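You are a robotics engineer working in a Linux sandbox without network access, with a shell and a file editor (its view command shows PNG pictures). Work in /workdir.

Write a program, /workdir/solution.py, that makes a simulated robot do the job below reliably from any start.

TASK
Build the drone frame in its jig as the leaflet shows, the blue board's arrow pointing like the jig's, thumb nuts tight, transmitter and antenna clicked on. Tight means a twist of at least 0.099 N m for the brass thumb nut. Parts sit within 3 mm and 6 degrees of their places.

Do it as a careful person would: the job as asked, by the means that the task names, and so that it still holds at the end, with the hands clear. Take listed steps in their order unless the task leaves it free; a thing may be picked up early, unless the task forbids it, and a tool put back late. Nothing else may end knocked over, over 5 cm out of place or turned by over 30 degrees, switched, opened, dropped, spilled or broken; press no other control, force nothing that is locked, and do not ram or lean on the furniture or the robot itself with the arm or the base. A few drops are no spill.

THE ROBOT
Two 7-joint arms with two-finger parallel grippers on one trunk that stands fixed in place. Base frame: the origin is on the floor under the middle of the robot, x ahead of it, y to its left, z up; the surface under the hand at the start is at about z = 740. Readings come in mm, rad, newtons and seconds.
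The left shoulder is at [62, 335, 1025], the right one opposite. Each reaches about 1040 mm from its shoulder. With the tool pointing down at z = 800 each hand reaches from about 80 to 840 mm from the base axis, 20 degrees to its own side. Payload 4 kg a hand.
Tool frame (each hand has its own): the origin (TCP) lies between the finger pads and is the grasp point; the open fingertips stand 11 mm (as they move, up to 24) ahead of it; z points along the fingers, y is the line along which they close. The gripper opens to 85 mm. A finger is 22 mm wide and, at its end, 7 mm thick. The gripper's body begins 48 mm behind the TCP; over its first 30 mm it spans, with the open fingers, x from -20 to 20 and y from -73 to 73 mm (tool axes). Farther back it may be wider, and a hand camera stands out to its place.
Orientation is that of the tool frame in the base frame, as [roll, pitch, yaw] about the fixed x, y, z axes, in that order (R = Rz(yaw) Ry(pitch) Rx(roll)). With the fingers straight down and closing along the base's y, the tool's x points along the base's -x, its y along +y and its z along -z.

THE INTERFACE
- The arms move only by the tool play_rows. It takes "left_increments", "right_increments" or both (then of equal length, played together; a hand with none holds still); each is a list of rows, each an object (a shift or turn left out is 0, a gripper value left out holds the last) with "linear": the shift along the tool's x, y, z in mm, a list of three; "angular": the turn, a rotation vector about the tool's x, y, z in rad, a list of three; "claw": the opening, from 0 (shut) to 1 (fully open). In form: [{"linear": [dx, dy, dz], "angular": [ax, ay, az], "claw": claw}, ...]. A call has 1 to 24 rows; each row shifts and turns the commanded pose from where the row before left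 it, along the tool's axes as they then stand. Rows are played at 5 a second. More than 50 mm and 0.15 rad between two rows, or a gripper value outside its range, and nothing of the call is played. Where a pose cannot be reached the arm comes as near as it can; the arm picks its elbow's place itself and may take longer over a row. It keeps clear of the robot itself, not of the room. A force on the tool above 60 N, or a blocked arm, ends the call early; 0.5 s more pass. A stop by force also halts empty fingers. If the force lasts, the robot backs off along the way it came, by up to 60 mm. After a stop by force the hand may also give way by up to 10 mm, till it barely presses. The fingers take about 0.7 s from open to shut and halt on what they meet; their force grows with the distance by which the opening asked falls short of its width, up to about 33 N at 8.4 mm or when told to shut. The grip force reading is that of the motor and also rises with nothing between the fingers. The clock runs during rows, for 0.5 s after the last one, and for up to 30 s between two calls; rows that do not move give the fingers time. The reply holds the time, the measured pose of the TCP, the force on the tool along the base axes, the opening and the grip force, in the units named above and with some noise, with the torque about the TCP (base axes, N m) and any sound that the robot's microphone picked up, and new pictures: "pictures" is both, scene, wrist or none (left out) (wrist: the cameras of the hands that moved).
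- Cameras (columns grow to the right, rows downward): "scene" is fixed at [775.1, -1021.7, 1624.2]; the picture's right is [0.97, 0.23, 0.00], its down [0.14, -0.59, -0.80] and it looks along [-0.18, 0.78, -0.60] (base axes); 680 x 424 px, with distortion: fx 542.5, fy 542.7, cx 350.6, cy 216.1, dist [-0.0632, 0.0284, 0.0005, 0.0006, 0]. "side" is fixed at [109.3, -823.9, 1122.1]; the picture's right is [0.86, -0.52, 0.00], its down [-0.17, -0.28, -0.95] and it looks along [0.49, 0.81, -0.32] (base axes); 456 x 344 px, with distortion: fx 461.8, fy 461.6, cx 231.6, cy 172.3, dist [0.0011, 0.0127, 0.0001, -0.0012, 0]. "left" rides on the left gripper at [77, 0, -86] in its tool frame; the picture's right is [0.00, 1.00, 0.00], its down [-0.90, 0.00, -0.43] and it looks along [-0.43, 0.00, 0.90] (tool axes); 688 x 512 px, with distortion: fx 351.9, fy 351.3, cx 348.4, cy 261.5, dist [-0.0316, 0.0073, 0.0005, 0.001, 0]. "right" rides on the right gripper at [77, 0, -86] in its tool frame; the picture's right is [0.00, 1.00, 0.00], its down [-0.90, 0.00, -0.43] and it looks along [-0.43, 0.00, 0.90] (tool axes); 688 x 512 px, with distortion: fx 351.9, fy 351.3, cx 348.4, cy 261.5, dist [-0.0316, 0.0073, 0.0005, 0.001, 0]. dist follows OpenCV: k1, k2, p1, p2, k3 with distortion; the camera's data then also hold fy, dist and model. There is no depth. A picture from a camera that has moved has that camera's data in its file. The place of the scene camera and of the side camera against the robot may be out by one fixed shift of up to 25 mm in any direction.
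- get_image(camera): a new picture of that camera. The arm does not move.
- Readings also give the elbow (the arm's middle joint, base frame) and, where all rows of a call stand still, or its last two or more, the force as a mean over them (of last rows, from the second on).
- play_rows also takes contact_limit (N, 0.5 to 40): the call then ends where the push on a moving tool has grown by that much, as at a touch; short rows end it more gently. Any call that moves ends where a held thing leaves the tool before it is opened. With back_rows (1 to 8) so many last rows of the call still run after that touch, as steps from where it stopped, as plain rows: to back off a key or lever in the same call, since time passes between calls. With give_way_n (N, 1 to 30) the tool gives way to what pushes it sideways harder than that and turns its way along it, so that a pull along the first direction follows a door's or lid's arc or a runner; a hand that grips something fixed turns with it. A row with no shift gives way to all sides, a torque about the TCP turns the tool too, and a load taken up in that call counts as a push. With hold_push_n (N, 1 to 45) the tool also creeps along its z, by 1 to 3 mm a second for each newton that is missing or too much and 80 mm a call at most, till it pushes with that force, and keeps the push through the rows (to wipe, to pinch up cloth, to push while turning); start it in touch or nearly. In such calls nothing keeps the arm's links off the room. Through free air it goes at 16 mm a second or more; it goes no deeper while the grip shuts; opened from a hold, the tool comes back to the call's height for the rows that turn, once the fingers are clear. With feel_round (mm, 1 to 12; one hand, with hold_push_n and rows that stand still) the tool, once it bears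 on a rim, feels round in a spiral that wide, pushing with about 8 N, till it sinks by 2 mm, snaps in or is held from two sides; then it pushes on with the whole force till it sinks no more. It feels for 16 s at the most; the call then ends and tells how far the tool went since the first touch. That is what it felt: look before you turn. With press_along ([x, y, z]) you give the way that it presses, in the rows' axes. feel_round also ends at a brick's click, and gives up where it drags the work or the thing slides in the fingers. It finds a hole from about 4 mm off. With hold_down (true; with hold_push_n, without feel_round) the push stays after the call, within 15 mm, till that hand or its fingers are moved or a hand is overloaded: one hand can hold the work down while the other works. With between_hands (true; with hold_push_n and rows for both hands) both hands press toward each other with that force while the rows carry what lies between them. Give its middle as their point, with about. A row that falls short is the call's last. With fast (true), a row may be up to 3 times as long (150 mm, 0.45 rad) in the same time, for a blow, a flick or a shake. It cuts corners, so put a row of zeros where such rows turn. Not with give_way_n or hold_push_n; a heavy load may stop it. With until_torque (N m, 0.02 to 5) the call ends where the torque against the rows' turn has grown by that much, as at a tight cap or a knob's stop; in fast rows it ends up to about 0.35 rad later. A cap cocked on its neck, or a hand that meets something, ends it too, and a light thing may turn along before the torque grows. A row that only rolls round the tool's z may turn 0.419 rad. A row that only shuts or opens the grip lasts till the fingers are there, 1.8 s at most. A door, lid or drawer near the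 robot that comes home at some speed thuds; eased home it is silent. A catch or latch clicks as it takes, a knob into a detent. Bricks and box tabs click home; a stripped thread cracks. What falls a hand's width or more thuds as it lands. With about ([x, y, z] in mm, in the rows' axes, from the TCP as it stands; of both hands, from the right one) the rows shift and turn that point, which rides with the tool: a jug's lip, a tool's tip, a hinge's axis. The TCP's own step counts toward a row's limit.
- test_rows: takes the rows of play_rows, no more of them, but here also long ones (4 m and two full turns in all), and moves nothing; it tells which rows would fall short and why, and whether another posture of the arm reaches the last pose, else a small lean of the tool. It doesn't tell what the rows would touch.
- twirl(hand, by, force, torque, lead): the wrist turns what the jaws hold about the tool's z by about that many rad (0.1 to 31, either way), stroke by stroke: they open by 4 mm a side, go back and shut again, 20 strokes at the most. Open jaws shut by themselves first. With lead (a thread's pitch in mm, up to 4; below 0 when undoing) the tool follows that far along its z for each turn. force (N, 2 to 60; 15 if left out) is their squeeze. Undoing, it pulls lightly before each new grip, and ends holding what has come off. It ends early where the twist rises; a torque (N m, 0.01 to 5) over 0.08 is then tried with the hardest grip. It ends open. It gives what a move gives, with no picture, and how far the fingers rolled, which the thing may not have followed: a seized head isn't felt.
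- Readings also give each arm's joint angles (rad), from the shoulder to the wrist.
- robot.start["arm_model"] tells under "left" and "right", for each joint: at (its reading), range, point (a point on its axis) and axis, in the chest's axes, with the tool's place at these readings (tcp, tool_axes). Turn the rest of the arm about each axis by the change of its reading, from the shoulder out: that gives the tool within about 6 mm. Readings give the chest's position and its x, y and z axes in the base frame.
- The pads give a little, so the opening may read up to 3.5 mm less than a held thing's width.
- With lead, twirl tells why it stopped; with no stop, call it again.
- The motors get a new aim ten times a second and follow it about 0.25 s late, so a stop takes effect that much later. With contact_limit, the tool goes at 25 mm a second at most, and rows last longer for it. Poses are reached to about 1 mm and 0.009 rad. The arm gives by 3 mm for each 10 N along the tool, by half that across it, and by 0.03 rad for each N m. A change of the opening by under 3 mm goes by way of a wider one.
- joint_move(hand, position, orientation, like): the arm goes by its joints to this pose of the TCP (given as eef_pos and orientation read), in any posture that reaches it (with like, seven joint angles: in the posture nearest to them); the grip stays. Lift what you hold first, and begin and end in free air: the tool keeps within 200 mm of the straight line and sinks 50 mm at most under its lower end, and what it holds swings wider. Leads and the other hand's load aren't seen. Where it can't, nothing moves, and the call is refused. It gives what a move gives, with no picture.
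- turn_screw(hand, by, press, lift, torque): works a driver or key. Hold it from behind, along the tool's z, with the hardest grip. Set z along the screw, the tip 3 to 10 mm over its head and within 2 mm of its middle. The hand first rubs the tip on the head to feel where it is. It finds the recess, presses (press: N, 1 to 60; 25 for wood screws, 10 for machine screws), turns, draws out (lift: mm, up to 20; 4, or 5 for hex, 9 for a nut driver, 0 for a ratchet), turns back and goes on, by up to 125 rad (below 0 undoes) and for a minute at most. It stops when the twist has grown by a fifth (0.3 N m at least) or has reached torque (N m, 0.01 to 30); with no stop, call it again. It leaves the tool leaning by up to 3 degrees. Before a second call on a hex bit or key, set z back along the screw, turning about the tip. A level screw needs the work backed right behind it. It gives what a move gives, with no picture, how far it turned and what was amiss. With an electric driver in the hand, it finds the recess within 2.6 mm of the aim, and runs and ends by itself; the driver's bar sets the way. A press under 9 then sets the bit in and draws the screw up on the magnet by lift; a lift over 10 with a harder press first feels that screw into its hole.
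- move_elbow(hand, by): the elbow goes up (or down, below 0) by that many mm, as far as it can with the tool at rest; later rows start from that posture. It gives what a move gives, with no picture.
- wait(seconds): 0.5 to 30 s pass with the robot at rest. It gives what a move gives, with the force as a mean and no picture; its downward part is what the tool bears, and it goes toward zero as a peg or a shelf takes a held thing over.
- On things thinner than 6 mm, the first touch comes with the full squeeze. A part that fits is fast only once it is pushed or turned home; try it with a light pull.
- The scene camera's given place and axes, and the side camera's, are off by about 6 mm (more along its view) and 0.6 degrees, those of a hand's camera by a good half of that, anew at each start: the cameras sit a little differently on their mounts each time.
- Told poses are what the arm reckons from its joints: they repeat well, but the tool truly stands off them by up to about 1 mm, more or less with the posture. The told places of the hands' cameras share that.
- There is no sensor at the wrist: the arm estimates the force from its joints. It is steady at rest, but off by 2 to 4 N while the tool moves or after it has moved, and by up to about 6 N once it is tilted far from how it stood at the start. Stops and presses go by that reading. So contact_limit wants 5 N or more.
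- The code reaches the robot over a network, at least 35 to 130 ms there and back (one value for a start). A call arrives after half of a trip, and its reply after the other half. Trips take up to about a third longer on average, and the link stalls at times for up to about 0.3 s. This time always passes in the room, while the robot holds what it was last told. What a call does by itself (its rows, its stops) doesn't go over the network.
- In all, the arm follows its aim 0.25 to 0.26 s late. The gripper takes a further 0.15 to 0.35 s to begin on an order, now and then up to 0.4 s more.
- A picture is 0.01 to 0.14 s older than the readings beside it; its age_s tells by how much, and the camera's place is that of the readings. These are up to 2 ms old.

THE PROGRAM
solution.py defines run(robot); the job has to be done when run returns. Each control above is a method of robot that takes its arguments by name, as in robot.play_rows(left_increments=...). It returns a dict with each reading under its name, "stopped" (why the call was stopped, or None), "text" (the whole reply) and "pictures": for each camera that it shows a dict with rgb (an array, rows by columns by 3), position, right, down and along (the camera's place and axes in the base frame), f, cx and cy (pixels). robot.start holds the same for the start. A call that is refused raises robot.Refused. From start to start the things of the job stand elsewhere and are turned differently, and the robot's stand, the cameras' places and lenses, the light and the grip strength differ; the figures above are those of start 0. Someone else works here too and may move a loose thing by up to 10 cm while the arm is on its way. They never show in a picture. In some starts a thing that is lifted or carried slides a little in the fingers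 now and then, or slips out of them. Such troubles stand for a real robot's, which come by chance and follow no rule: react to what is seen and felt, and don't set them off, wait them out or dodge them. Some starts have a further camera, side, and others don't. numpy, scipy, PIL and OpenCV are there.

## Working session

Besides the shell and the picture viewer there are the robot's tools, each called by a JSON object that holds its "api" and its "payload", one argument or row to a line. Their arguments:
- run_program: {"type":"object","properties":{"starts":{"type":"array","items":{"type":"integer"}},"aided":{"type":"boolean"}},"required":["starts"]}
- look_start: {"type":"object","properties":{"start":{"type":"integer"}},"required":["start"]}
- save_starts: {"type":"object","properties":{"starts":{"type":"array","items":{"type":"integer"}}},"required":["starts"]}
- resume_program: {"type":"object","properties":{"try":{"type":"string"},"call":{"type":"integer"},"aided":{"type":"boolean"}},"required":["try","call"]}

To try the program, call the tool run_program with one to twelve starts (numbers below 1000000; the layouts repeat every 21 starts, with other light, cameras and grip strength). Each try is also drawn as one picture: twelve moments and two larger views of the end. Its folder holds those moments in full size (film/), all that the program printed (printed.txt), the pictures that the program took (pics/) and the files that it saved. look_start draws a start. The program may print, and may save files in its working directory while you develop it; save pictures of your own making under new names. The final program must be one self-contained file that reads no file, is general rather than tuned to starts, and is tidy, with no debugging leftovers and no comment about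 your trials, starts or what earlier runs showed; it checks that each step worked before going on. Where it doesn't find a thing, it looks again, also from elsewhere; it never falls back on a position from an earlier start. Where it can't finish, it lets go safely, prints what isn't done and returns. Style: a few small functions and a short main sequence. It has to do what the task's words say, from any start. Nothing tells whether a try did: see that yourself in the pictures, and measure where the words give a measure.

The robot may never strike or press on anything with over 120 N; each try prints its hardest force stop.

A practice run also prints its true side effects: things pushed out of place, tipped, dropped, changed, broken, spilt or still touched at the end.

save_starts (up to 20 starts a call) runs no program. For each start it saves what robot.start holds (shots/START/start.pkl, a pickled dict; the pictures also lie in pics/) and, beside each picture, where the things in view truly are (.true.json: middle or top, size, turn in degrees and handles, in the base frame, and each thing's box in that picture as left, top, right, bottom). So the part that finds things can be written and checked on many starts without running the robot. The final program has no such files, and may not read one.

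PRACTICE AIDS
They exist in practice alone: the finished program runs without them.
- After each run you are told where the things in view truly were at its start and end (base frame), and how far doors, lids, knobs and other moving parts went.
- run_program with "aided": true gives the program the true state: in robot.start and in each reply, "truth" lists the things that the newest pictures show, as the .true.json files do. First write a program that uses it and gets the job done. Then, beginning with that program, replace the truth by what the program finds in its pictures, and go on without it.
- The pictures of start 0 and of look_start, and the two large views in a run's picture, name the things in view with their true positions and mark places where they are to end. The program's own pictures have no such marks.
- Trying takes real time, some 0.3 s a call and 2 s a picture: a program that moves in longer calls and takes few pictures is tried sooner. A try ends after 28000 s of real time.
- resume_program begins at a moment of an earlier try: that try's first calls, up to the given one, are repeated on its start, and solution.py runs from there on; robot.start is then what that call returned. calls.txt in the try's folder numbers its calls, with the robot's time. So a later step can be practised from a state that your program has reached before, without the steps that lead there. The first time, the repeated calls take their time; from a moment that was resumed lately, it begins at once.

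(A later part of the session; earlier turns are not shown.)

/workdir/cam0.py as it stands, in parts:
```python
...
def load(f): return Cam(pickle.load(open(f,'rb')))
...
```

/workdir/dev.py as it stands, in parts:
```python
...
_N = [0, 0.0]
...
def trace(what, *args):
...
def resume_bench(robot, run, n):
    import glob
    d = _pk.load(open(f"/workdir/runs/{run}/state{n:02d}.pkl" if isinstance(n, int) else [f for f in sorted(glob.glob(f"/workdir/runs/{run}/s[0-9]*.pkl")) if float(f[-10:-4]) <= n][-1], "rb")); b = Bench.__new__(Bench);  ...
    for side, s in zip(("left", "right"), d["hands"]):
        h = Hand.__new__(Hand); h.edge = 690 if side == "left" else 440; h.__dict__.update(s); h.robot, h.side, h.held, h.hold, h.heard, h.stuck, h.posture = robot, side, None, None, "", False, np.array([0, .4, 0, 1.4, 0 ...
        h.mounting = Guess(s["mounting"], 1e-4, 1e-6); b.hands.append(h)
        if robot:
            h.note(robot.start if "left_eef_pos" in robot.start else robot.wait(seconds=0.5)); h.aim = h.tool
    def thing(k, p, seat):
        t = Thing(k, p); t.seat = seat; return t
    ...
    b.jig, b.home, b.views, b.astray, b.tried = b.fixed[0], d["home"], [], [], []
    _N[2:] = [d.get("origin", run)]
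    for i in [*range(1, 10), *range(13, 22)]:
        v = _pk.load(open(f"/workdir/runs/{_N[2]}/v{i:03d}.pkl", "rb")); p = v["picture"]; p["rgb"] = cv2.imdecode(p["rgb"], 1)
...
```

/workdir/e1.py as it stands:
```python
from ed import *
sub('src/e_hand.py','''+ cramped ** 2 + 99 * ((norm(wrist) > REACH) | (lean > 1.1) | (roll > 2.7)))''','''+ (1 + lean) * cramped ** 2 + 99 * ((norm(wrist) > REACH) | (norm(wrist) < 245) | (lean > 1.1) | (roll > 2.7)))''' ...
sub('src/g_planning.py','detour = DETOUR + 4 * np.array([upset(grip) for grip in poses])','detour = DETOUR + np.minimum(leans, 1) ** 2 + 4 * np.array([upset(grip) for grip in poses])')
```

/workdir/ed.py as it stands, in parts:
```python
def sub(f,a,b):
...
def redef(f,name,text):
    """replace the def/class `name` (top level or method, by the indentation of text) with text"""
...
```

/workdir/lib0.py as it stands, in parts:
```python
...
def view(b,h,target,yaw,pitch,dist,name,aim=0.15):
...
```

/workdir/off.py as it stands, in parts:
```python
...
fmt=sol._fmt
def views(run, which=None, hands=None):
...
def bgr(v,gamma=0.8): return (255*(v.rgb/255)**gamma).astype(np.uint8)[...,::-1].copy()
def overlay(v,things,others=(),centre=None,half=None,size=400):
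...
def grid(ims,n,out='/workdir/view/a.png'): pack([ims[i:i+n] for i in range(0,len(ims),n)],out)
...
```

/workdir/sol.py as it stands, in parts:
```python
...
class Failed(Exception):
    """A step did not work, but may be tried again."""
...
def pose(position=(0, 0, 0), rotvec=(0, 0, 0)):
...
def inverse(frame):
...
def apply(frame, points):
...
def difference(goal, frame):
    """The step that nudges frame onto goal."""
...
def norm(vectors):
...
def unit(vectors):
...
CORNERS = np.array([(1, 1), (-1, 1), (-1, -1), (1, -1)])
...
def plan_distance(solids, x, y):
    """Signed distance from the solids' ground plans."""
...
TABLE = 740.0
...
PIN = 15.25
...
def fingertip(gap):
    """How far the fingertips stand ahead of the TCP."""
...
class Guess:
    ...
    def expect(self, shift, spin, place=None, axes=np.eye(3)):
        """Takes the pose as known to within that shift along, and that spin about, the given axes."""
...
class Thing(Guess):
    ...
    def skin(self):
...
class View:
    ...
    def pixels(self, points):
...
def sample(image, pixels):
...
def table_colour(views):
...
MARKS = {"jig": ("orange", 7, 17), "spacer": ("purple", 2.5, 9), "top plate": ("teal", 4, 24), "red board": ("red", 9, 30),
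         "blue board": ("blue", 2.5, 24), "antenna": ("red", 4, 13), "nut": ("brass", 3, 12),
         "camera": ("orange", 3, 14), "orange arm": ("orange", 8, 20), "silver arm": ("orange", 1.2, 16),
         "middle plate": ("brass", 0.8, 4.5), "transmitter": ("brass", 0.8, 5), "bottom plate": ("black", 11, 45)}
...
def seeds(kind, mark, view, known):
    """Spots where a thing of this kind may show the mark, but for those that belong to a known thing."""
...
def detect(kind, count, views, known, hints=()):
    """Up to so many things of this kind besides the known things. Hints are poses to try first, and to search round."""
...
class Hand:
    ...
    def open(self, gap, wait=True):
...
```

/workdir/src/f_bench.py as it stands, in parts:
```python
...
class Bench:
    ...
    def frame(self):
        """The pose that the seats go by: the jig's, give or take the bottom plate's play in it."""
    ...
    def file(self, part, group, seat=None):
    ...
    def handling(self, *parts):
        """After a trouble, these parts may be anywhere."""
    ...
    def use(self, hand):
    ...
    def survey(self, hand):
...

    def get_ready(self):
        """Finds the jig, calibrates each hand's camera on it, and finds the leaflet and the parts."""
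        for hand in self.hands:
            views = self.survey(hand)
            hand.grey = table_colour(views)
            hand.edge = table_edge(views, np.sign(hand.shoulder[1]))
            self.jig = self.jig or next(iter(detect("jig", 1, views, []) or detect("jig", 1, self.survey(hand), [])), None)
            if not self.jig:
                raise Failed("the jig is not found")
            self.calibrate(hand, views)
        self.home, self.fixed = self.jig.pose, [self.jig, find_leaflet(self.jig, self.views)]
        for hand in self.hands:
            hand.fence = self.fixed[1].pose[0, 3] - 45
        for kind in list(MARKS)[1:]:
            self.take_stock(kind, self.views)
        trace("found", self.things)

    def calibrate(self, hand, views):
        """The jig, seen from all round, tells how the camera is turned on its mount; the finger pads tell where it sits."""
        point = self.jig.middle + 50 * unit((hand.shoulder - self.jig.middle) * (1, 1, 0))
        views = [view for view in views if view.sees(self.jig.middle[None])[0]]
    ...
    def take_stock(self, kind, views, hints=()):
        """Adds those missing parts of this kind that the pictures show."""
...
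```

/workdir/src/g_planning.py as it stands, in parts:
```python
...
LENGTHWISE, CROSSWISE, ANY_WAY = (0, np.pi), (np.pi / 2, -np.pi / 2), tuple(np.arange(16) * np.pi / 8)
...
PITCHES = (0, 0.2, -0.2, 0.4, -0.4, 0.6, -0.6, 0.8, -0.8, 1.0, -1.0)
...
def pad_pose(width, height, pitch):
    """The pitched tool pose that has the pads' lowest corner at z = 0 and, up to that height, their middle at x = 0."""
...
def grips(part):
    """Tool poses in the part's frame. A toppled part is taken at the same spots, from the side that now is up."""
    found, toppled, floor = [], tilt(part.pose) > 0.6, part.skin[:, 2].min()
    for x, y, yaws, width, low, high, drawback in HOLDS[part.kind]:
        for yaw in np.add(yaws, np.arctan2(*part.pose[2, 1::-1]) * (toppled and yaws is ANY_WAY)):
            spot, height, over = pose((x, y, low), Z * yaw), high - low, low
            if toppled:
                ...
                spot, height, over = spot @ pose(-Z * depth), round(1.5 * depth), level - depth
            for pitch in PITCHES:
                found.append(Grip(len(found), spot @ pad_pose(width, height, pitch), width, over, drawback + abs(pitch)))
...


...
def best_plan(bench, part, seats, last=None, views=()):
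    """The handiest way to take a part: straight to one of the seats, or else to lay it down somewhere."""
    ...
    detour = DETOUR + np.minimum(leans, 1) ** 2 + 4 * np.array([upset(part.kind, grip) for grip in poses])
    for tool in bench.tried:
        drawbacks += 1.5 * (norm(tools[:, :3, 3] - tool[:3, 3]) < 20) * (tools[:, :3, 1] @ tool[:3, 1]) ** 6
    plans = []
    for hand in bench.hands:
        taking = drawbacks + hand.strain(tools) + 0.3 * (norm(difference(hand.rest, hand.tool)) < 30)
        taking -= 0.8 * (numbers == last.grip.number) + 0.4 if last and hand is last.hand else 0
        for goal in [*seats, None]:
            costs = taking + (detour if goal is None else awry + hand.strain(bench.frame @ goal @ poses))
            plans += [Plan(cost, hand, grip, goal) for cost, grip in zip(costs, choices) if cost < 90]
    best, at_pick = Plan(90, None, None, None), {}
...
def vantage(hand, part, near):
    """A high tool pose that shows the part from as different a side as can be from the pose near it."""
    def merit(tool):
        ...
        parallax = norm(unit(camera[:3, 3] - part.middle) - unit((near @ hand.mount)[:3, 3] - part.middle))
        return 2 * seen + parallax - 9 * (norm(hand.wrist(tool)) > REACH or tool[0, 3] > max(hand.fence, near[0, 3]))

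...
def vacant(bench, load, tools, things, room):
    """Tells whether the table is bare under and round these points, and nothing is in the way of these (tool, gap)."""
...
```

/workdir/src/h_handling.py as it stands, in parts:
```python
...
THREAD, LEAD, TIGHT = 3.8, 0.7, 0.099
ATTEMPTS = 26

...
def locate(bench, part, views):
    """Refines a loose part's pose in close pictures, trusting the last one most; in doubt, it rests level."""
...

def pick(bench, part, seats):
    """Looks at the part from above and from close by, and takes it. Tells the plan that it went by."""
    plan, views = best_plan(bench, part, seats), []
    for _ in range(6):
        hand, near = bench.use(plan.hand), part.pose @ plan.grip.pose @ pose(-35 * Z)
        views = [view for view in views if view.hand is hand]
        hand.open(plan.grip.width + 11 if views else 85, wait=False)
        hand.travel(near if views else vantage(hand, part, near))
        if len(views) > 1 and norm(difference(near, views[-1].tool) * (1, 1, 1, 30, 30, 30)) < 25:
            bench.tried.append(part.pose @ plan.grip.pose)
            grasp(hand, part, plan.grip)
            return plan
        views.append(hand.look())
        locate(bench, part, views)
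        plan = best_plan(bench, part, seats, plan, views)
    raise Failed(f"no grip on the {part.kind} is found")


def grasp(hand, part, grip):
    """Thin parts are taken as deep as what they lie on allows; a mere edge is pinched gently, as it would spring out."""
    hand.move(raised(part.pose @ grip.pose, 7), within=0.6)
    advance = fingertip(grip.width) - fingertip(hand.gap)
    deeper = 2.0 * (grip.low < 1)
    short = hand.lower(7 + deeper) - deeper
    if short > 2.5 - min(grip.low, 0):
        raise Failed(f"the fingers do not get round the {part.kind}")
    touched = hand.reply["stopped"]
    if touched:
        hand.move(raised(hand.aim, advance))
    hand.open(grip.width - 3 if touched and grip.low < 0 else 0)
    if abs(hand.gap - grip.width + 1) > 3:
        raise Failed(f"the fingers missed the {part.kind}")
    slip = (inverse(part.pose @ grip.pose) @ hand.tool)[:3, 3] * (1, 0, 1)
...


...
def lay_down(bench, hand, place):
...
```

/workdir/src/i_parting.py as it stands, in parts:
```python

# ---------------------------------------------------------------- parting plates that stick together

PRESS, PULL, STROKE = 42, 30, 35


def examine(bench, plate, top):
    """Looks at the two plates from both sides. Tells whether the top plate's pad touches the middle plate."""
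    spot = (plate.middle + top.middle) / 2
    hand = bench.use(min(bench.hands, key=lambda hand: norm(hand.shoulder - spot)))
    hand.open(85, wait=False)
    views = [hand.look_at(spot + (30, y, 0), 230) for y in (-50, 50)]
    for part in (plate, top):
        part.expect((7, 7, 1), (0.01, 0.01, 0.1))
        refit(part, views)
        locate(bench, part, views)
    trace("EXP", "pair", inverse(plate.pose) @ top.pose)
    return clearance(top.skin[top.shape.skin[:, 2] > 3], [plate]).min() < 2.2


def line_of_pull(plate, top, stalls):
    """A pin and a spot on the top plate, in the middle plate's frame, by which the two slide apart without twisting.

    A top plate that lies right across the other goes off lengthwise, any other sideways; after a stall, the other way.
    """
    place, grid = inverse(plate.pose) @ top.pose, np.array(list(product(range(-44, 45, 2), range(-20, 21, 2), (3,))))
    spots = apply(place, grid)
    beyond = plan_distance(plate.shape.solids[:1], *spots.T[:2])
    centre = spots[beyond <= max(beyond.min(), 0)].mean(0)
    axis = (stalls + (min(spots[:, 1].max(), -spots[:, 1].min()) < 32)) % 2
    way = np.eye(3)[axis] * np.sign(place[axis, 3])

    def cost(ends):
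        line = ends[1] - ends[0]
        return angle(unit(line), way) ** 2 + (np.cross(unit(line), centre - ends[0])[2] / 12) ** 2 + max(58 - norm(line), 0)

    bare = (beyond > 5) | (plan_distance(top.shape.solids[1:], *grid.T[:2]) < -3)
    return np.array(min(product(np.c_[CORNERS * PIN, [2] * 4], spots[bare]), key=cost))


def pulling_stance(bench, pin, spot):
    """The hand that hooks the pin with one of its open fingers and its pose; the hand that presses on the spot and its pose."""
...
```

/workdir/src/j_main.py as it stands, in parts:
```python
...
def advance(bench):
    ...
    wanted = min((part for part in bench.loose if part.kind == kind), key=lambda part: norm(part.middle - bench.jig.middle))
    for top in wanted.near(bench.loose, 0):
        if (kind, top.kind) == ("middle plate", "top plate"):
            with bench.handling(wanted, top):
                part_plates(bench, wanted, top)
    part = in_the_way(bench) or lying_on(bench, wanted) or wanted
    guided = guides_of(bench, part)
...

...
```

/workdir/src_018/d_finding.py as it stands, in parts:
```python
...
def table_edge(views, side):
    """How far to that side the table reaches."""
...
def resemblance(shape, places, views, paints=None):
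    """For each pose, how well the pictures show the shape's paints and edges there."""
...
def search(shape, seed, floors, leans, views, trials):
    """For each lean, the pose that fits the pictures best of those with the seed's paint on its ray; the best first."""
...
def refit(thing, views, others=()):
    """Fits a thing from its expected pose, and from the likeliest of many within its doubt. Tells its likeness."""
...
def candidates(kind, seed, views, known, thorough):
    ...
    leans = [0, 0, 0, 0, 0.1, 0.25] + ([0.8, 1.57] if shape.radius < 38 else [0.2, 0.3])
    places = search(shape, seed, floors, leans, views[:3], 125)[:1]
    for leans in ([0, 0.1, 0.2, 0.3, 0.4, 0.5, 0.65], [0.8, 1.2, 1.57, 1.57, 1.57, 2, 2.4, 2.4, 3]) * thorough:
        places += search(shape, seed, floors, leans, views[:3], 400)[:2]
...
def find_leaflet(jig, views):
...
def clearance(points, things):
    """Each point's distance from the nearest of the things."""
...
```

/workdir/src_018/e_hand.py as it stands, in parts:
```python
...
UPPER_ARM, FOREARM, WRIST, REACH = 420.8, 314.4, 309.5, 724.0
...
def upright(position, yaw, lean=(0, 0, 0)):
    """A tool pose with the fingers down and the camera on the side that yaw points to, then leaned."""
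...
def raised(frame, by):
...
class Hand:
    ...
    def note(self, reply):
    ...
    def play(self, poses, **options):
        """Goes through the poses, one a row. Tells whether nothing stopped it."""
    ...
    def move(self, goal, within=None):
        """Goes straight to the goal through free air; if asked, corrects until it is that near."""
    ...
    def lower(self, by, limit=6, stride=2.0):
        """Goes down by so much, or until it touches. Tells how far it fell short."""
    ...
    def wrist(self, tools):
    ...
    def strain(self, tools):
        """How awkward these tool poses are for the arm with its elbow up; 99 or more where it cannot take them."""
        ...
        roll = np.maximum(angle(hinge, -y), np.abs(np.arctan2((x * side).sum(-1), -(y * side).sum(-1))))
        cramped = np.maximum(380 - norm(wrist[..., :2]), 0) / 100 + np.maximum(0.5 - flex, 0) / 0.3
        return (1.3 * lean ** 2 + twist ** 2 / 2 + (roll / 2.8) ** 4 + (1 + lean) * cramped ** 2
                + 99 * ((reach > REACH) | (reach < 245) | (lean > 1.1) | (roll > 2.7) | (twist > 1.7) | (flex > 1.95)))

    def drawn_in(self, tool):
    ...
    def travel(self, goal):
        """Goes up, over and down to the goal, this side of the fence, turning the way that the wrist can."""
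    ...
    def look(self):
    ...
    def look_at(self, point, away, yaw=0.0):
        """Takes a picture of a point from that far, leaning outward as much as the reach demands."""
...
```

```bash
cd /workdir && V=2 W=150 ./lg 034_start121 183 335 | grep -vE "tug|picture|plan" | awk '{t=$1} (t<208&&(/located|cl: 6|hold_down/)) || (t>255&&t<284) || (t>298 && /located|again/)' | sed -E 's/ e\([^)]*\)//' | cut -c1-170 | head -40
```

```text
189.1 located <middle plate [371.63 46.26 741.49 y-149.2 t0.0,0.0]> 0.57 [0.63, 0.65]
189.1 located <top plate [364.81 27.01 739.96 y38.3 t-0.0,0.0]> 0.87 [0.89, 0.92]
195.9 . l 10 {cl: 6} [385.60 103.00 762.10 y-13.8 l0.2,0.1] g85.2 F[-1.6, -0.4, 2.3]
204.2 . r 7 {cl: 6} [360.40 0.80 769.10 y-103.8 l13.8,-3.6] g0.0 F[-1.0, -2.4, 2.6] TOUCH7"}
207.2 . r 12 {hp: 42, 'hold_down': True} [360.60 1.60 767.80 y-103.8 l14.2,-3.8] g0.0 F[-9.3, -9.1, 41.7]
256.4 . l 12 {cl: 40} [399.30 132.30 760.20 y-15.0 l-0.9,-0.0] g85.7 F[-10.6, -27.5, 3.5]
259.5 . l 12 {cl: 40} [399.50 132.80 760.30 y-14.9 l-0.9,-0.0] g85.7 F[-10.2, -26.7, 3.7]
262.6 . l 12 {cl: 40} [399.80 133.50 760.20 y-14.9 l-1.0,-0.2] g85.7 F[-9.3, -28.1, 3.6]
265.6 . l 12 {cl: 40} [400.10 134.20 760.10 y-14.9 l-1.0,-0.2] g85.7 F[-9.9, -28.1, 3.6]
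268.6 . l 12 {cl: 40} [400.30 134.70 760.10 y-14.9 l-1.0,-0.2] g85.7 F[-9.3, -28.2, 3.2]
271.7 . l 12 {cl: 40} [403.10 151.40 756.40 y-13.8 l0.3,0.0] g85.2 F[-1.1, 0.3, 0.7]
275.0 . l 12 {cl: 40} [406.30 163.60 757.50 y-13.8 l0.2,0.1] g85.2 F[-0.2, -0.2, -0.7]
276.0 . l 2 {cl: 40} [407.20 163.20 757.90 y-13.8 l0.2,0.1] g85.2 F[-0.3, 0.1, -0.6]
277.1 . l 2 {cl: 40} [407.10 163.20 757.80 y-13.8 l0.2,0.1] g85.2 F[0.3, 0.1, -0.6]
278.1 . l 2 {cl: 40} [408.30 164.00 757.90 y-13.8 l0.2,0.1] g85.2 F[0.4, 0.2, 0.2]
279.2 . l 2 {cl: 40} [408.00 164.10 758.10 y-13.8 l0.2,0.1] g85.2 F[0.6, -0.2, -0.1]
280.2 . l 2 {cl: 40} [408.00 164.10 758.10 y-13.8 l0.2,0.1] g85.2 F[1.1, -0.4, -0.1]
281.3 . l 2 {cl: 40} [408.00 165.20 758.00 y-13.8 l0.2,0.1] g85.2 F[0.3, -1.3, 0.0]
282.3 . l 2 {cl: 40} [408.00 165.10 758.10 y-13.8 l0.2,0.1] g85.2 F[0.4, -1.0, 0.4]
283.4 . l 2 {cl: 40} [408.00 165.10 758.10 y-13.8 l0.2,0.1] g85.2 F[0.4, -0.9, 0.4]
299.3 located <middle plate [392.35 105.13 741.36 y-158.4 t0.0,-0.0]> 0.62 [0.65, 0.67]
299.3 located <top plate [378.44 71.01 739.32 y29.5 t0.0,0.0]> 0.07 [0.10, 0.11]
312.7 again [<middle plate [392.25 105.31 741.50 y-158.4 t0.0,-0.1]>]
325.6 again [<top plate [383.99 85.87 739.95 y29.1 t-0.7,-0.4]>]
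332.9 located <middle plate [392.16 105.09 741.61 y-158.4 t0.0,-0.0]> 0.61 [0.68, 0.71]
332.9 located <top plate [383.92 85.68 740.12 y29.1 t-0.0,0.0]> 0.87 [0.89, 0.92]
```

```bash
cd /workdir && grep -n -m2 -B3 "does not get there" runs/034_start148/log.txt | cut -c1-330; echo; for f in runs/01[6-9]*/log.txt runs/0[23]*/log.txt; do grep -m2 -B1 "does not get there" $f | grep " \. " | sed -E 's/ e\([^)]*\)//; s/ g[0-9.]+ F\[[^]]*\]//' | cut -c1-170 | sed "s/^ */${f:5:12} /"; done | head -20
```

```text
1235- 1720.0 plan <middle plate [298.65 -234.31 740.93 y73.7 t-0.0,-0.0]> 3.21 left [0.00 -15.25 29.44 y-90.0 l-0.0,0.0] False 3
1236- 1725.3    . r 11  [500.80 -501.70 940.00 y0.2 l0.2,0.0] e(0.80 0.35 0.00 0.21 0.00 0.17) g85.1 F[-1.1, 0.7, 1.8] q[-0.2, 0.5, 0.2, 1.6, -0.1, 1.1, 0.5]  
1237- 1730.1    . l 22  [219.00 -278.90 937.70 y-15.6 l0.2,-0.1] e(10.72 29.66 67.70 0.22 -0.05 0.68) g84.7 F[0.6, -0.1, 0.1] q[1.3, 0.9, -0.1, 0.9, 0.0, 1.4, -1.1]  {'left hand out of reach, approached as far as the arm can': 'row 20 (row 20: the arm would meet the other arm; short by 33.0 mm and 0.017 rad)'}
1238: 1730.1 TROUBLE the left arm does not get there
--
1287- 1770.3 plan <middle plate [298.74 -234.19 741.12 y73.7 t-0.0,-0.0]> 3.21 left [0.00 -15.25 29.44 y-90.0 l-0.0,0.0] False 3
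1288- 1775.2    . r 11  [501.00 -501.50 939.20 y0.0 l0.2,-0.1] e(1.00 0.55 -0.80 0.21 -0.11 0.00) g85.1 F[-1.0, 0.5, 1.7] q[-0.1, 0.5, 0.4, 1.6, -0.2, 1.1, 0.6]  
1289- 1780.0    . l 22  [225.10 -267.60 937.00 y-15.1 l-0.0,0.0] e(16.73 40.86 67.00 -0.02 0.01 1.18) g84.7 F[0.3, -0.4, 1.1] q[1.2, 0.8, -0.2, 0.9, 0.2, 1.4, -1.1]  {'left hand out of reach, approached as far as the arm can': 'row 20 (row 20: the arm would meet the other arm; short by 43.0 mm and 0.017 rad)'}
1290: 1780.0 TROUBLE the left arm does not get there

016_start129 684.8    . l 19  [531.40 -29.00 870.30 y-39.4 l0.1,-0.2] q[0.6, 0.8, -0.1, 1.2, 0.1, 1.1, -0.0] stopped in row 13 (left hand): the held thing left the tool; the command
016_start129 915.8    . l 12  [529.40 34.50 870.20 y-32.2 l0.3,0.3] q[0.5, 0.7, -0.0, 1.3, 0.0, 1.1, -0.0] stopped in row 9 (left hand): the held thing left the tool; the commanded 
016_start137 384.4    . r 10  [638.70 32.60 859.50 y90.2 l-0.2,0.4] q[0.5, 1.1, -0.3, 0.6, 0.3, 1.4, 0.9] stopped in row 10 (right hand): the held thing left the tool; the commanded
016_start139 336.4    . r 16  [601.90 -217.30 844.50 y67.9 l0.1,-0.5] q[0.2, 0.8, 0.1, 1.4, -0.1, 1.0, 1.0] stopped in row 4 (right hand): the held thing left the tool; the commande
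016_start139 366.4    . r 16  [602.50 -150.80 871.20 y87.6 l0.3,0.0] q[0.3, 0.8, -0.0, 1.3, 0.0, 1.1, 1.2] stopped in row 7 (right hand): the held thing left the tool; the commanded
017_start114 624.1    . l 5  [551.20 151.50 833.80 y-88.3 l7.1,7.5] q[0.2, 0.9, -0.3, 1.3, 0.3, 1.2, 0.9] stopped in row 5 (left hand): the arm was blocked (hand on something outsid
018_start147 307.7    . l 24  [128.80 -200.40 937.30 y-40.2 l0.6,-27.5] q[1.3, 0.8, -0.7, 1.4, 0.9, 1.4, -1.5]  {'left hand out of reach, approached as far as the arm can': 'row 19 
018_start152 488.6    . l 13  [390.50 -80.00 811.10 y179.2 l0.4,40.2] q[0.4, 1.4, -1.1, 0.8, 0.5, 1.7, 2.1]  {'heard': 'thud'}
018_start152 498.1    . l 3  [392.40 -79.90 810.70 y179.2 l0.2,40.1] q[0.6, 1.2, -0.1, 0.8, -0.3, 1.7, 2.5]  
018_start154 509.2    . l 20  [399.90 -57.90 843.40 y-67.9 l38.5,15.2] q[1.0, 1.3, 0.4, 0.5, -0.1, 2.1, 0.4]  {'left hand out of reach, approached as far as the arm can': 'row 1 (ro
018_start154 525.1    . l 24  [414.80 -39.60 980.40 y0.8 l-0.9,44.4] q[0.4, 1.1, -0.8, 0.6, 0.1, 2.1, -1.0]  {'left hand out of reach, approached as far as the arm can': 'row 20 (ro
018_start166 867.3    . l 13  [397.50 7.10 810.40 y-93.6 l3.5,-2.6] q[0.6, 0.7, -0.3, 1.7, 0.4, 0.8, 0.5]  
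018_start166 873.9    . l 3  [395.90 11.10 810.40 y-94.0 l3.9,-1.8] q[0.6, 0.7, -0.3, 1.7, 0.4, 0.8, 0.5]  
034_start148 1730.1    . l 22  [219.00 -278.90 937.70 y-15.6 l0.2,-0.1] q[1.3, 0.9, -0.1, 0.9, 0.0, 1.4, -1.1]  {'left hand out of reach, approached as far as the arm can': 'row 20 (
034_start148 1780.0    . l 22  [225.10 -267.60 937.00 y-15.1 l-0.0,0.0] q[1.2, 0.8, -0.2, 0.9, 0.2, 1.4, -1.1]  {'left hand out of reach, approached as far as the arm can': 'row 20 (
```

```bash
cd /workdir && export OMP_NUM_THREADS=1 && python - <<'E'
from off import *
res={}
for f in sorted(glob.glob('runs/*/state00.pkl')):
    d=pickle.load(open(f,'rb')); res[int(f.split('start')[1].split('/')[0])%21]=fmt(d['home'])
for f in sorted(glob.glob('view/cal*.pkl')+glob.glob('view/det*.pkl')):
    k,m=pickle.load(open(f,'rb')); L=int(re.findall(r'\d+',f)[0])%21
    j=[a for a in k if a[0]=='jig']
    if j and L not in res: res[L]=fmt(j[0][1])
for L in sorted(res): print(L,res[L][:30],end=' | ')
vs=views('010_start117'); print(len(vs))
for h in {v.hand for v in vs}:
    w=[v for v in vs[:18] if v.hand is h]; h.grey=table_colour(w); print(h.side,len(w),fmt(detect('jig',1,w,[])))
E
```

```text
0 [587.37 101.24 740.00 y-89.8 t | 1 [588.34 -50.10 739.95 y-90.0 t | 2 [638.46 98.80 739.99 y-90.1 t- | 3 [587.79 101.24 739.99 y-89.8 t | 4 [587.69 -49.51 740.06 y-90.0 t | 5 [636.58 50.96 739.98 y-90.0 t0 | 6 [637.73 -49.75 740.08 y-90.0 t | 7 [637.64 99.63 739.97 y-90.0 t- | 8 [636.76 96.76 739.61 y-89.9 t0 | 9 [587.54 100.13 740.09 y-90.0 t | 10 [638.04 50.30 740.02 y-90.1 t- | 11 [637.71 48.83 739.97 y-89.9 t- | 13 [637.95 50.50 740.02 y-90.0 t0 | 15 [638.06 49.70 739.94 y-90.0 t- | 16 [587.36 0.69 739.96 y-89.9 t-0 | 17 [637.37 -49.61 740.09 y-90.1 t | 18 [637.40 -49.18 740.06 y-90.0 t | 19 [639.10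 0.21 740.12 y-90.2 t0. | 20 [637.94 99.96 739.98 y-90.1 t- | 21
left 9 []
right 9 [<jig [635.67 -45.62 742.05 y-89.7 t0.2,0.1]>]
```

{"api": "look_start", "payload": {
  "start": 159
}}

```text
time: 0.0
left_eef_pos: [538.9, 68.4, 1078.3]
left_orientation: [3.141, 0.0, -3.141]
left_wrist_force: [0.0, 0.0, 0.0]
left_wrist_torque: [0.0, 0.0, 0.0]
left_finger_gap: 85.1
left_grip_force: 0.0
left_joint angles: [0.314, 0.616, -0.408, 0.939, 0.232, 1.625, 2.501]
left_elbow: [291.0, 261.0, 1370.0]
right_eef_pos: [490.6, -390.8, 1024.6]
right_orientation: [3.141, 0.002, 3.141]
right_wrist_force: [0.0, 0.0, 0.0]
right_wrist_torque: [0.0, 0.0, 0.0]
right_finger_gap: 85.1
right_grip_force: 0.0
right_joint angles: [0.511, 0.421, 0.969, 1.562, -0.353, 1.344, -2.646]
right_elbow: [217.9, -251.0, 1407.1]
chest position: [-0.0, -0.1, 1024.8]
chest axes: [[1.0, 0.0, 0.0], [0.0, 1.0, 0.0], [0.0, 0.0, 1.0]]
pictures: runs/038_start159/pics/000_scene.png, runs/038_start159/pics/000_right.png, runs/038_start159/pics/000_left.png, runs/038_start159/pics/000_side.png
```

```bash
cd /workdir && export OMP_NUM_THREADS=1 && python - <<'E'
from off import *
vs=views('010_start117')
L=[v for v in vs[:9]]; R=vs[9:18]
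for w in (L,R): w[0].hand.grey=table_colour(w)
j=detect('jig',1,R,[])
sol.trace=lambda w,*a: print(w,*map(fmt,a))
print([(np.round(s[2]).tolist()) for v in L for s in seeds('jig',MARKS['jig'],v,[])])
detect('jig',1,L,[])
grid([overlay(v,j,size=480) for v in (L[5],L[6],L[7],R[6])],2)
E
```

```text
[[888.0, 266.0, 753.0], [858.0, 238.0, 753.0], [886.0, 265.0, 753.0], [856.0, 239.0, 753.0], [775.0, 457.0, 753.0], [764.0, 440.0, 753.0], [713.0, 441.0, 753.0], [713.0, 443.0, 753.0], [665.0, 449.0, 753.0], [615.0, 450.0, 753.0], [564.0, 448.0, 753.0], [514.0, 448.0, 753.0], [883.0, 263.0, 753.0], [855.0, 238.0, 753.0], [784.0, -230.0, 753.0], [556.0, -64.0, 753.0], [230.0, -242.0, 753.0]]
candidate <jig [849.94 162.94 748.52 y72.2 t0.8,-2.6]> 0.07 3
candidate <jig [835.34 152.10 743.64 y172.5 t-1.8,-3.2]> 0.07 3
candidate <jig [775.46 355.07 750.30 y-163.4 t0.6,1.1]> 0.02 2
candidate <jig [782.88 343.54 771.41 y-158.1 t3.7,4.3]> 0.02 2
candidate <jig [748.50 362.65 741.70 y-136.5 t-0.9,-0.5]> 0.02 4
candidate <jig [698.66 326.90 756.71 y107.2 t5.2,2.5]> 0.03 3
candidate <jig [546.91 393.23 763.26 y126.8 t0.5,-8.2]> 0.03 3
candidate <jig [501.16 390.31 747.04 y135.8 t-0.9,0.5]> 0.03 2
candidate <jig [520.67 340.43 760.59 y90.0 t-1.8,-6.3]> 0.02 4
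candidate <jig [829.17 -159.37 742.00 y-20.9 t0.4,0.3]> 0.14 1
candidate <jig [646.32 -62.84 766.94 y-85.7 t-1.0,-13.7]> 0.11 1
candidate <jig [323.69 -130.58 767.35 y-54.5 t-3.2,5.1]> 0.03 1
```

View /workdir/view/a.png

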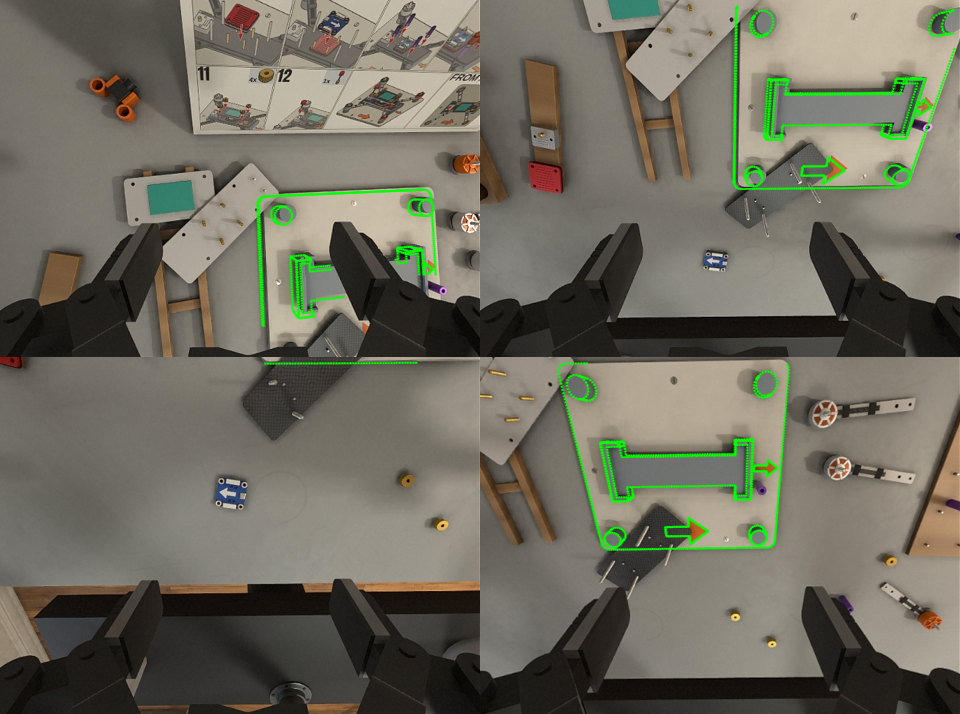

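```bash
cd /workdir && export OMP_NUM_THREADS=1 && cp -r src src_034 && python - <<'E'
from ed import *
# --- jig search, both hands
sub('src/d_finding.py','''    places = search(shape, seed, floors, leans, views[:3], 125)[:1]
''','''    if kind == "jig":
        floors, leans = [0], [0] * 8
    places = search(shape, seed, floors, leans, views[:3], 125)[:1]
''')
redef('src/f_bench.py','get_ready','''
    def get_ready(self):
        """Finds the jig, calibrates each hand's camera on it, and finds the leaflet and the parts."""
        surveys = {hand: self.survey(hand) for hand in self.hands}
        for hand, views in surveys.items():
            hand.grey = table_colour(views)
            hand.edge = table_edge(views, np.sign(hand.shoulder[1]))
        jigs = [jig for views in surveys.values() for jig in detect("jig", 1, views, [])]
        if not jigs:
            raise Failed("the jig is not found")
        self.jig = max(jigs, key=lambda jig: resemblance(jig.shape, jig.pose[None], self.views)[0])
        for hand in self.hands[::-1]:
            self.calibrate(self.use(hand), surveys[hand])
        self.home, self.fixed = self.jig.pose, [self.jig, find_leaflet(self.jig, self.views)]
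        for hand in self.hands:
            hand.fence = self.fixed[1].pose[0, 3] - 45
        for kind in list(MARKS)[1:]:
            self.take_stock(kind, self.views)
        trace("found", self.things)
''')
sub('dev.py',"for i in [*range(1, 10), *range(13, 22)]:","for i in [*range(1, 10), *range(13, 22)] if _N[2] < '039' else range(1, 19):")
# --- other arm's shoulder
sub('src/e_hand.py','''        cramped = np.maximum(380 - norm(wrist[..., :2]), 0) / 100 + np.maximum(0.5 - flex, 0) / 0.3
        return (1.3 * lean ** 2 + twist ** 2 / 2 + (roll / 2.8) ** 4 + (1 + lean) * cramped ** 2
                + 99 * ((reach > REACH) | (reach < 245) | (lean > 1.1) | (roll > 2.7) | (twist > 1.7) | (flex > 1.95)))
''','''        own, other = norm(wrist[..., :2]), norm(wrist[..., :2] + (0, 2 * self.shoulder[1]))
        cramped = np.maximum(380 - np.minimum(own, other + 40), 0) / 100 + np.maximum(0.5 - flex, 0) / 0.3
        barred = (reach > REACH) | (reach < 245) | (other < 240) | (lean > 1.1) | (roll > 2.7) | (twist > 1.7) | (flex > 1.95)
        return 1.3 * lean ** 2 + twist ** 2 / 2 + (roll / 2.8) ** 4 + (1 + lean) * cramped ** 2 + 99 * barred
''')
sub('src/g_planning.py','9 * (norm(hand.wrist(tool)) > REACH or tool','9 * (hand.strain(tool) > 90 or tool')
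# --- flat pinch
sub('src/g_planning.py','''    """Tool poses in the part's frame. A toppled part is taken at the same spots, from the side that now is up."""
''','''    """Tool poses in the part's frame. A toppled part is taken at the same spots, from the side that now is up.

    A thin edge is always taken with the pads' corners, as their rounded ends would ride over it.
    """
''')
sub('src/g_planning.py','for pitch in PITCHES:','for pitch in PITCHES[low < 0:]:')
redef('src/h_handling.py','grasp','''
def grasp(hand, part, grip):
    """Shuts the fingers on the part; thin parts are taken as deep as what they lie on allows."""
    hand.move(raised(part.pose @ grip.pose, 7), within=0.6)
    deeper = 2.0 * (grip.low < 1)
    if hand.lower(7 + deeper) - deeper > 2.5 - 1.2 * min(grip.low, 0):
        raise Failed(f"the fingers do not get round the {part.kind}")
    hand.open(0)
    if abs(hand.gap - grip.width + 1) > 3:
        raise Failed(f"the fingers missed the {part.kind}")
    slip = (inverse(part.pose @ grip.pose) @ hand.tool)[:3, 3] * (1, 0, 1)
    hand.held, hand.hold, hand.source = part, inverse(grip.pose @ pose(slip)), part.pose
    trace("grasped", slip)
''')
# --- remember failed approaches
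redef('src/h_handling.py','pick','''
def pick(bench, part, seats):
    """Looks at the part from above and from close by, and takes it. Tells the plan that it went by."""
    plan, views = best_plan(bench, part, seats), []
    try:
        for _ in range(6):
            hand, near = bench.use(plan.hand), part.pose @ plan.grip.pose @ pose(-35 * Z)
            views = [view for view in views if view.hand is hand]
            hand.open(plan.grip.width + 11 if views else 85, wait=False)
            hand.travel(near if views else vantage(hand, part, near))
            if len(views) > 1 and norm(difference(near, views[-1].tool) * (1, 1, 1, 30, 30, 30)) < 25:
                grasp(hand, part, plan.grip)
                return plan
            views.append(hand.look())
            locate(bench, part, views)
            plan = best_plan(bench, part, seats, plan, views)
        raise Failed(f"no grip on the {part.kind} is found")
    finally:
        bench.tried.append((plan.hand, part.pose @ plan.grip.pose))
''')
sub('src/g_planning.py','''    for tool in bench.tried:
        drawbacks += 1.5 * (norm(tools[:, :3, 3] - tool[:3, 3]) < 20) * (tools[:, :3, 1] @ tool[:3, 1]) ** 6
    plans = []
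    for hand in bench.hands:
        taking = drawbacks + hand.strain(tools) + 0.3 * (norm(difference(hand.rest, hand.tool)) < 30)
''','''    plans = []
    for hand in bench.hands:
        taking = drawbacks + hand.strain(tools) + 0.3 * (norm(difference(hand.rest, hand.tool)) < 30)
        for used, tool in bench.tried:
            alike = 1.5 * (tools[:, :3, 1] @ tool[:3, 1]) ** 6 + 0.4 * (used is hand)
            taking += alike * (norm(tools[:, :3, 3] - tool[:3, 3]) < 20)
''')
# --- parting
open('src/i_parting.py','w').write('''

# ---------------------------------------------------------------- parting plates that stick together

PRESS, PULL, STROKE = 38, 27, 50


def examine(bench, plate, top):
    """Looks at the two plates from both sides. Tells whether the top plate's pad touches the middle plate."""
    spot = (plate.middle + top.middle) / 2
    hand = bench.use(min(bench.hands, key=lambda hand: norm(hand.shoulder - spot)))
    hand.open(85, wait=False)
    views = [hand.look_at(spot + (30, y, 0), 230) for y in (-50, 50)]
    for part in (plate, top):
        part.expect((7, 7, 1), (0.01, 0.01, 0.1))
        refit(part, views)
        locate(bench, part, views)
    trace("EXP", "pair", inverse(plate.pose) @ top.pose)
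    return clearance(top.skin[top.shape.skin[:, 2] > 3], [plate]).min() < 2.2


def line_of_pull(plate, top):
    """A pin and a spot on the top plate, in the middle plate's frame, by which the two come apart soon and without twisting.

    The finger on the spot needs level ground, clear of the middle plate, and some more of it ahead, as it creeps.
    """
    def inside(solid, points, frame=pose(), margin=0):
        return plan_distance(solid[None], *np.moveaxis(apply(inverse(frame), points), -1, 0)[:2]) < margin

    place, (body, pad), base = inverse(plate.pose) @ top.pose, top.shape.solids, plate.shape.solids[0]
    grid, pins = apply(place, list(product(range(-50, 51, 2), range(-26, 27, 2), (3,)))), np.c_[CORNERS * PIN, [2] * 4]
    lines = np.array(list(product(pins, grid[~inside(base, grid, margin=3)])))
    starts, spots = lines[:, :1], lines[:, 1:]
    ways, shared = unit((spots - starts) * (1, 1, 0)), grid[inside(base, grid, margin=5)]
    ahead, aside = np.array(list(product((-7, -5, -3, 0, 2, 4, 7, 11, 16), (-7, 0, 7)))).T[..., None]
    ground = spots + ahead * ways + aside * np.cross(Z, ways)
    uneven = inside(base, ground) | ~inside(body, ground, place) | (inside(pad, ground, place) != inside(pad, spots, place))
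    exits = (base[2:4] - np.sign(ways[..., :2]) * shared[inside(pad, shared, place, 3), :2]) / (np.abs(ways[..., :2]) + 1e-6)
    costs = (20 * uneven.mean(1) + exits.min(2).max(1, initial=0) / 25
             + (np.cross(ways, shared.mean(0) - starts)[:, 0, 2] / 12) ** 2
             + np.maximum(62 - norm(spots - starts)[:, 0], 0) + np.maximum(16 - norm(spots - 15 * ways - pins).min(1), 0))
    trace("EXP", "line", lines[costs.argmin(), :, :2].round(), costs.min(), uneven.mean(1)[costs.argmin()], exits.min(2).max(1)[costs.argmin()])
    return lines[costs.argmin()]


def pulling_stance(bench, pin, spot):
    """The hand that hooks the pin with one of its open fingers and its pose; the hand that presses on the spot and its pose."""
    way = unit((spot - pin) * (1, 1, 0))
    puller, holder = sorted(bench.hands, key=lambda hand: hand.shoulder @ way)
    yaw = np.arctan2(way[1], way[0])
    hook = upright(pin - 36 * way + (7 + fingertip(85)) * Z, yaw - np.sign(way[1]) * np.pi / 2)
    return puller, hook, holder, pose(spot, Z * yaw) @ pad_pose(0, 1, 0.25)


def pulling_place(bench, hand, top):
    """A pose for the held plate on bare table, with the line of pull running from hand to hand and room to slide along it."""
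    plate, grip, line = hand.held, inverse(hand.hold), line_of_pull(hand.held, top)
    way, others = unit((line[1] - line[0]) * (1, 1, 0)), [thing for thing in bench.things if thing not in (plate, top)]
    pair = np.vstack([apply(inverse(plate.pose), top.skin[::5]), plate.shape.skin[::5]])
    load = np.vstack([pair - by * way for by in (0, 30, 60)] + [plate.shape.skin[::5] - 85 * way])
    yaws = np.add.outer(CROSSWISE, (-0.25, 0, 0.25)).ravel() - np.arctan2(way[1], way[0])
    choices = []
    for x, y, yaw in product(range(280, 600, 20), range(-260, 261, 20), yaws):
        place = pose((x, y, TABLE + 1), Z * yaw) @ pose(-line[1] * (1, 1, 0))
        puller, hook, holder, press = pulling_stance(bench, *apply(place, line))
        end = pose(place[:3, :3] @ way * -85) @ hook
        cost = hand.strain(place @ grip) + max(puller.strain(hook), puller.strain(end)) + holder.strain(press)
        choices.append((cost, place, [(place @ grip, hand.gap + 9), (press, 0), (hook, 82), (end, 82)]))
    for (cost, place, tools), room in sorted(product(choices, (25, 12, 2)), key=lambda pair: pair[0][0] - pair[1] / 12):
        if cost < 90 and vacant(bench, apply(place, load), tools, others, room):
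            trace("EXP", "place", place, room, cost)
            return place
    raise Failed("there is no room to pull the plates apart")


def draw(puller, holder, way, slack):
    """Keeps up the pull, in small steps, until the stroke is done or something lets go; then eases it off."""
    def tug(force, rows):
        apart = (holder.tool - puller.tool)[:3, 3] - start
        shift = 0.4 * (apart + way * ((puller.force - slack - apart) @ way - force))
        puller.play([pose(shift) @ puller.aim] * rows, contact_limit=40)
        holder.note(puller.reply)
        trace("tug", apart @ way, puller.force - slack, holder.force, apart - way * (apart @ way), holder.tool[:3, 3])
        return apart @ way, (puller.force - slack) @ way

    start, most = (holder.tool - puller.tool)[:3, 3], 0
    for _ in range(400):
        span, pull = tug(PULL, 8)
        most = max(most, pull)
        if span > STROKE + pull - PULL or pull < most - PULL / 2 or puller.reply["stopped"]:
            break
    for _ in range(8):
        tug(0, 2)


def pull_apart(bench, plate, top):
    """One hand holds the top plate down while the other draws the middle plate off it, by one stroke."""
    puller, hook, holder, press = pulling_stance(bench, *apply(plate.pose, line_of_pull(plate, top)))
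    way = unit((press - hook)[:3, 3] * (1, 1, 0))
    bench.use(puller).open(85, wait=False)
    puller.travel(raised(hook, 30))
    puller.move(raised(hook, 16), within=0.7)
    if puller.lower(16) > 4:
        raise Failed("the finger does not get behind the pin")
    try:
        holder.open(0, wait=False)
        holder.travel(pose(50 * way + 60 * Z) @ press)
        holder.move(raised(press, 6), within=0.7)
        holder.lower(10)
        holder.play([holder.aim] * 12, hold_push_n=PRESS, press_along=(-holder.aim[2, :3]).tolist(), hold_down=True)
        draw(puller, holder, way, puller.force)
    finally:
        for hand, start, part, away in ((holder, press, top, 30), (puller, hook, plate, 2)):
            part.pose = pose((hand.tool - start)[:3, 3] * (1, 1, 0)) @ part.pose
            hand.play(hand.line(pose(away * way + 60 * Z) @ hand.aim, 10), contact_limit=40)
            hand.aim = hand.tool


def part_plates(bench, plate, top):
    """Where the top plate's pad sticks to the middle plate, carries both to a free place and slides them some way apart."""
    hand, before = pick(bench, plate, []).hand, inverse(plate.pose) @ top.pose
    lay_down(bench, hand, pulling_place(bench, hand, top))
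    top.pose = plate.pose @ before
    if examine(bench, plate, top):
        pull_apart(bench, plate, top)
        for part in (plate, top):
            bench.file(part, bench.astray)
''')
sub('src/j_main.py','''    for top in wanted.near(bench.loose, 0):
        if (kind, top.kind) == ("middle plate", "top plate"):
            with bench.handling(wanted, top):
                part_plates(bench, wanted, top)
''','''    for other in wanted.near(bench.loose, 0):
        with bench.handling(wanted, other):
            if (kind, other.kind) == ("middle plate", "top plate") and examine(bench, wanted, other):
                return part_plates(bench, wanted, other)
''')
sub('src/h_handling.py','ATTEMPTS = 26','ATTEMPTS = 36')
E
python build.py; cat > t_v.py <<'E'
from off import *
ims=[]
sol.trace=lambda w,*a: print('  ',*map(fmt,a)) if w=='EXP' else None
for r in (148,149,152,154,157,165,166,167,121,122):
    b=sol.resume_bench(None,f'018_start{r}',5) if r>140 else sol.resume_bench(None,f'034_start{r}',0)
    b.loose=[p for p in b.loose if 'arm' not in p.kind and 'bottom' not in p.kind]
    plate,top=(next(p for p in b.loose if p.kind==k) for k in ('middle plate','top plate'))
    rel=inverse(plate.pose)@top.pose
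    print(r,fmt(rel))
    for h in b.hands: h.tool=h.aim
    plan=best_plan(b,plate,[]); h=plan.hand; h.held,h.hold,h.gap=plate,inverse(plan.grip.pose),plan.grip.width
    im=np.zeros((450,300,3),np.uint8)
    g=np.stack(np.meshgrid(np.arange(300)*2+150.,450-np.arange(450)*2.),-1); g=np.concatenate([g,np.full((450,300,1),TABLE)],-1); best=np.full((450,300),1e9)
    for v in b.views:
        px=v.pixels(g); d=norm(px-(344,200))+1e6*((px[...,1]>340)|(px[...,1]<0)); m=d<best; best[m]=d[m]; im[m]=sample(bgr(v),px)[m]
    P=lambda p:(int((p[0]-150)/2),int((450-p[1])/2))
    t=time.time()
    try:
        place=pulling_place(b,h,top); tr=sol.trace; sol.trace=lambda *a:None; line=line_of_pull(plate,top); sol.trace=tr
        for p in np.vstack([apply(place,plate.shape.skin),apply(place@rel,top.shape.skin)]): cv2.circle(im,P(p),0,(0,0,255),-1)
        cv2.line(im,*map(P,apply(place,line)),(0,255,0),1); cv2.circle(im,P(apply(place,line)[1]),3,(0,255,0),-1)
    except Failed as e: print('   ',e)
    if time.time()-t>5: print('   slow',time.time()-t)
    ims.append(im); del b
grid(ims,5)
E
python t_v.py | paste - - - | sed 's/, /,/g; s/\.0\b//g' | cut -c1-200
```

```text
1710 lines
148 [32.69 9.47 -1.25 y-101.5 t-0.2,-0.4]	   line [[15,-15],[38,43]] 2.69 0.00 53.13	   place [440.32 -253.72 741.00 y20.9 t0,0] 2 0.76
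   slow 9.628133296966553	149 [-53.78 -22.07 -1.40 y71.5 t0.3,-0.3]	   line [[-15,15],[-80,-49]] 3.36 0.04 46.05
   place [478.43 -151.23 741.00 y-135 t0,0] 25 0.64	   slow 5.342605113983154	152 [47.41 -12.68 -1.41 y166.6 t-0.4,-0.5]
   line [[-15,15],[76,-38]] 3.63 0.04 65.00	   place [373.62 -98.94 741.00 y-45.5 t0,0] 25 0.55	154 [39.64 5.43 -1.04 y-85 t-0.1,0.1]
   line [[15,-15],[48,42]] 4.50 0.04 60.18	   place [365.12 -135.86 741.00 y-135.7 t0,0] 25 1.66	   slow 5.900736093521118
157 [-27.19 -42.22 -1.01 y83.4 t-1.1,-0.9]	   line [[-15,15],[-43,-75]] 0.66 0.00 16.56	   place [380.92 -243.96 741.00 y-162.8 t0,0] 25 1.63
   slow 5.903676748275757	165 [45.66 7.62 -1.35 y-11.7 t-0.4,-0.1]	   line [[-15,15],[87,9]] 5.03 0.11 64.61
   place [372.58 132.96 741.00 y79 t0,0] 25 1.91	166 [-79.75 -7.23 -0.74 y-133.2 t-0,0.6]	   line [[-15,15],[-88,-10]] 1.50 0.00 33.66
   place [359.75 60.94 741.00 y-123.7 t0,0] 25 0.48	167 [-4.74 -8.70 -0.97 y73.2 t-0.1,0.1]	   line [[15,15],[-13,-42]] 2.84 0.00 57.21
   place [417.46 -140.05 741.00 y-139.6 t0,0] 25 1.10	   slow 5.0192482471466064	121 [16.56 13.19 -2.05 y-172.9 t0.1,0.1]
   line [[-15,-15],[46,37]] 6.04 0.19 58.45	   place [407.06 17.47 741.00 y-116.2 t0,0] 2 0.82	122 [-23.72 37.64 -1.45 y-50.8 t-0.7,0.6]
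   line [[15,-15],[-30,43]] 1.22 0.00 29.90	   place [364.61 110.03 741.00 y-52.5 t0,0] 25 1.12	
```

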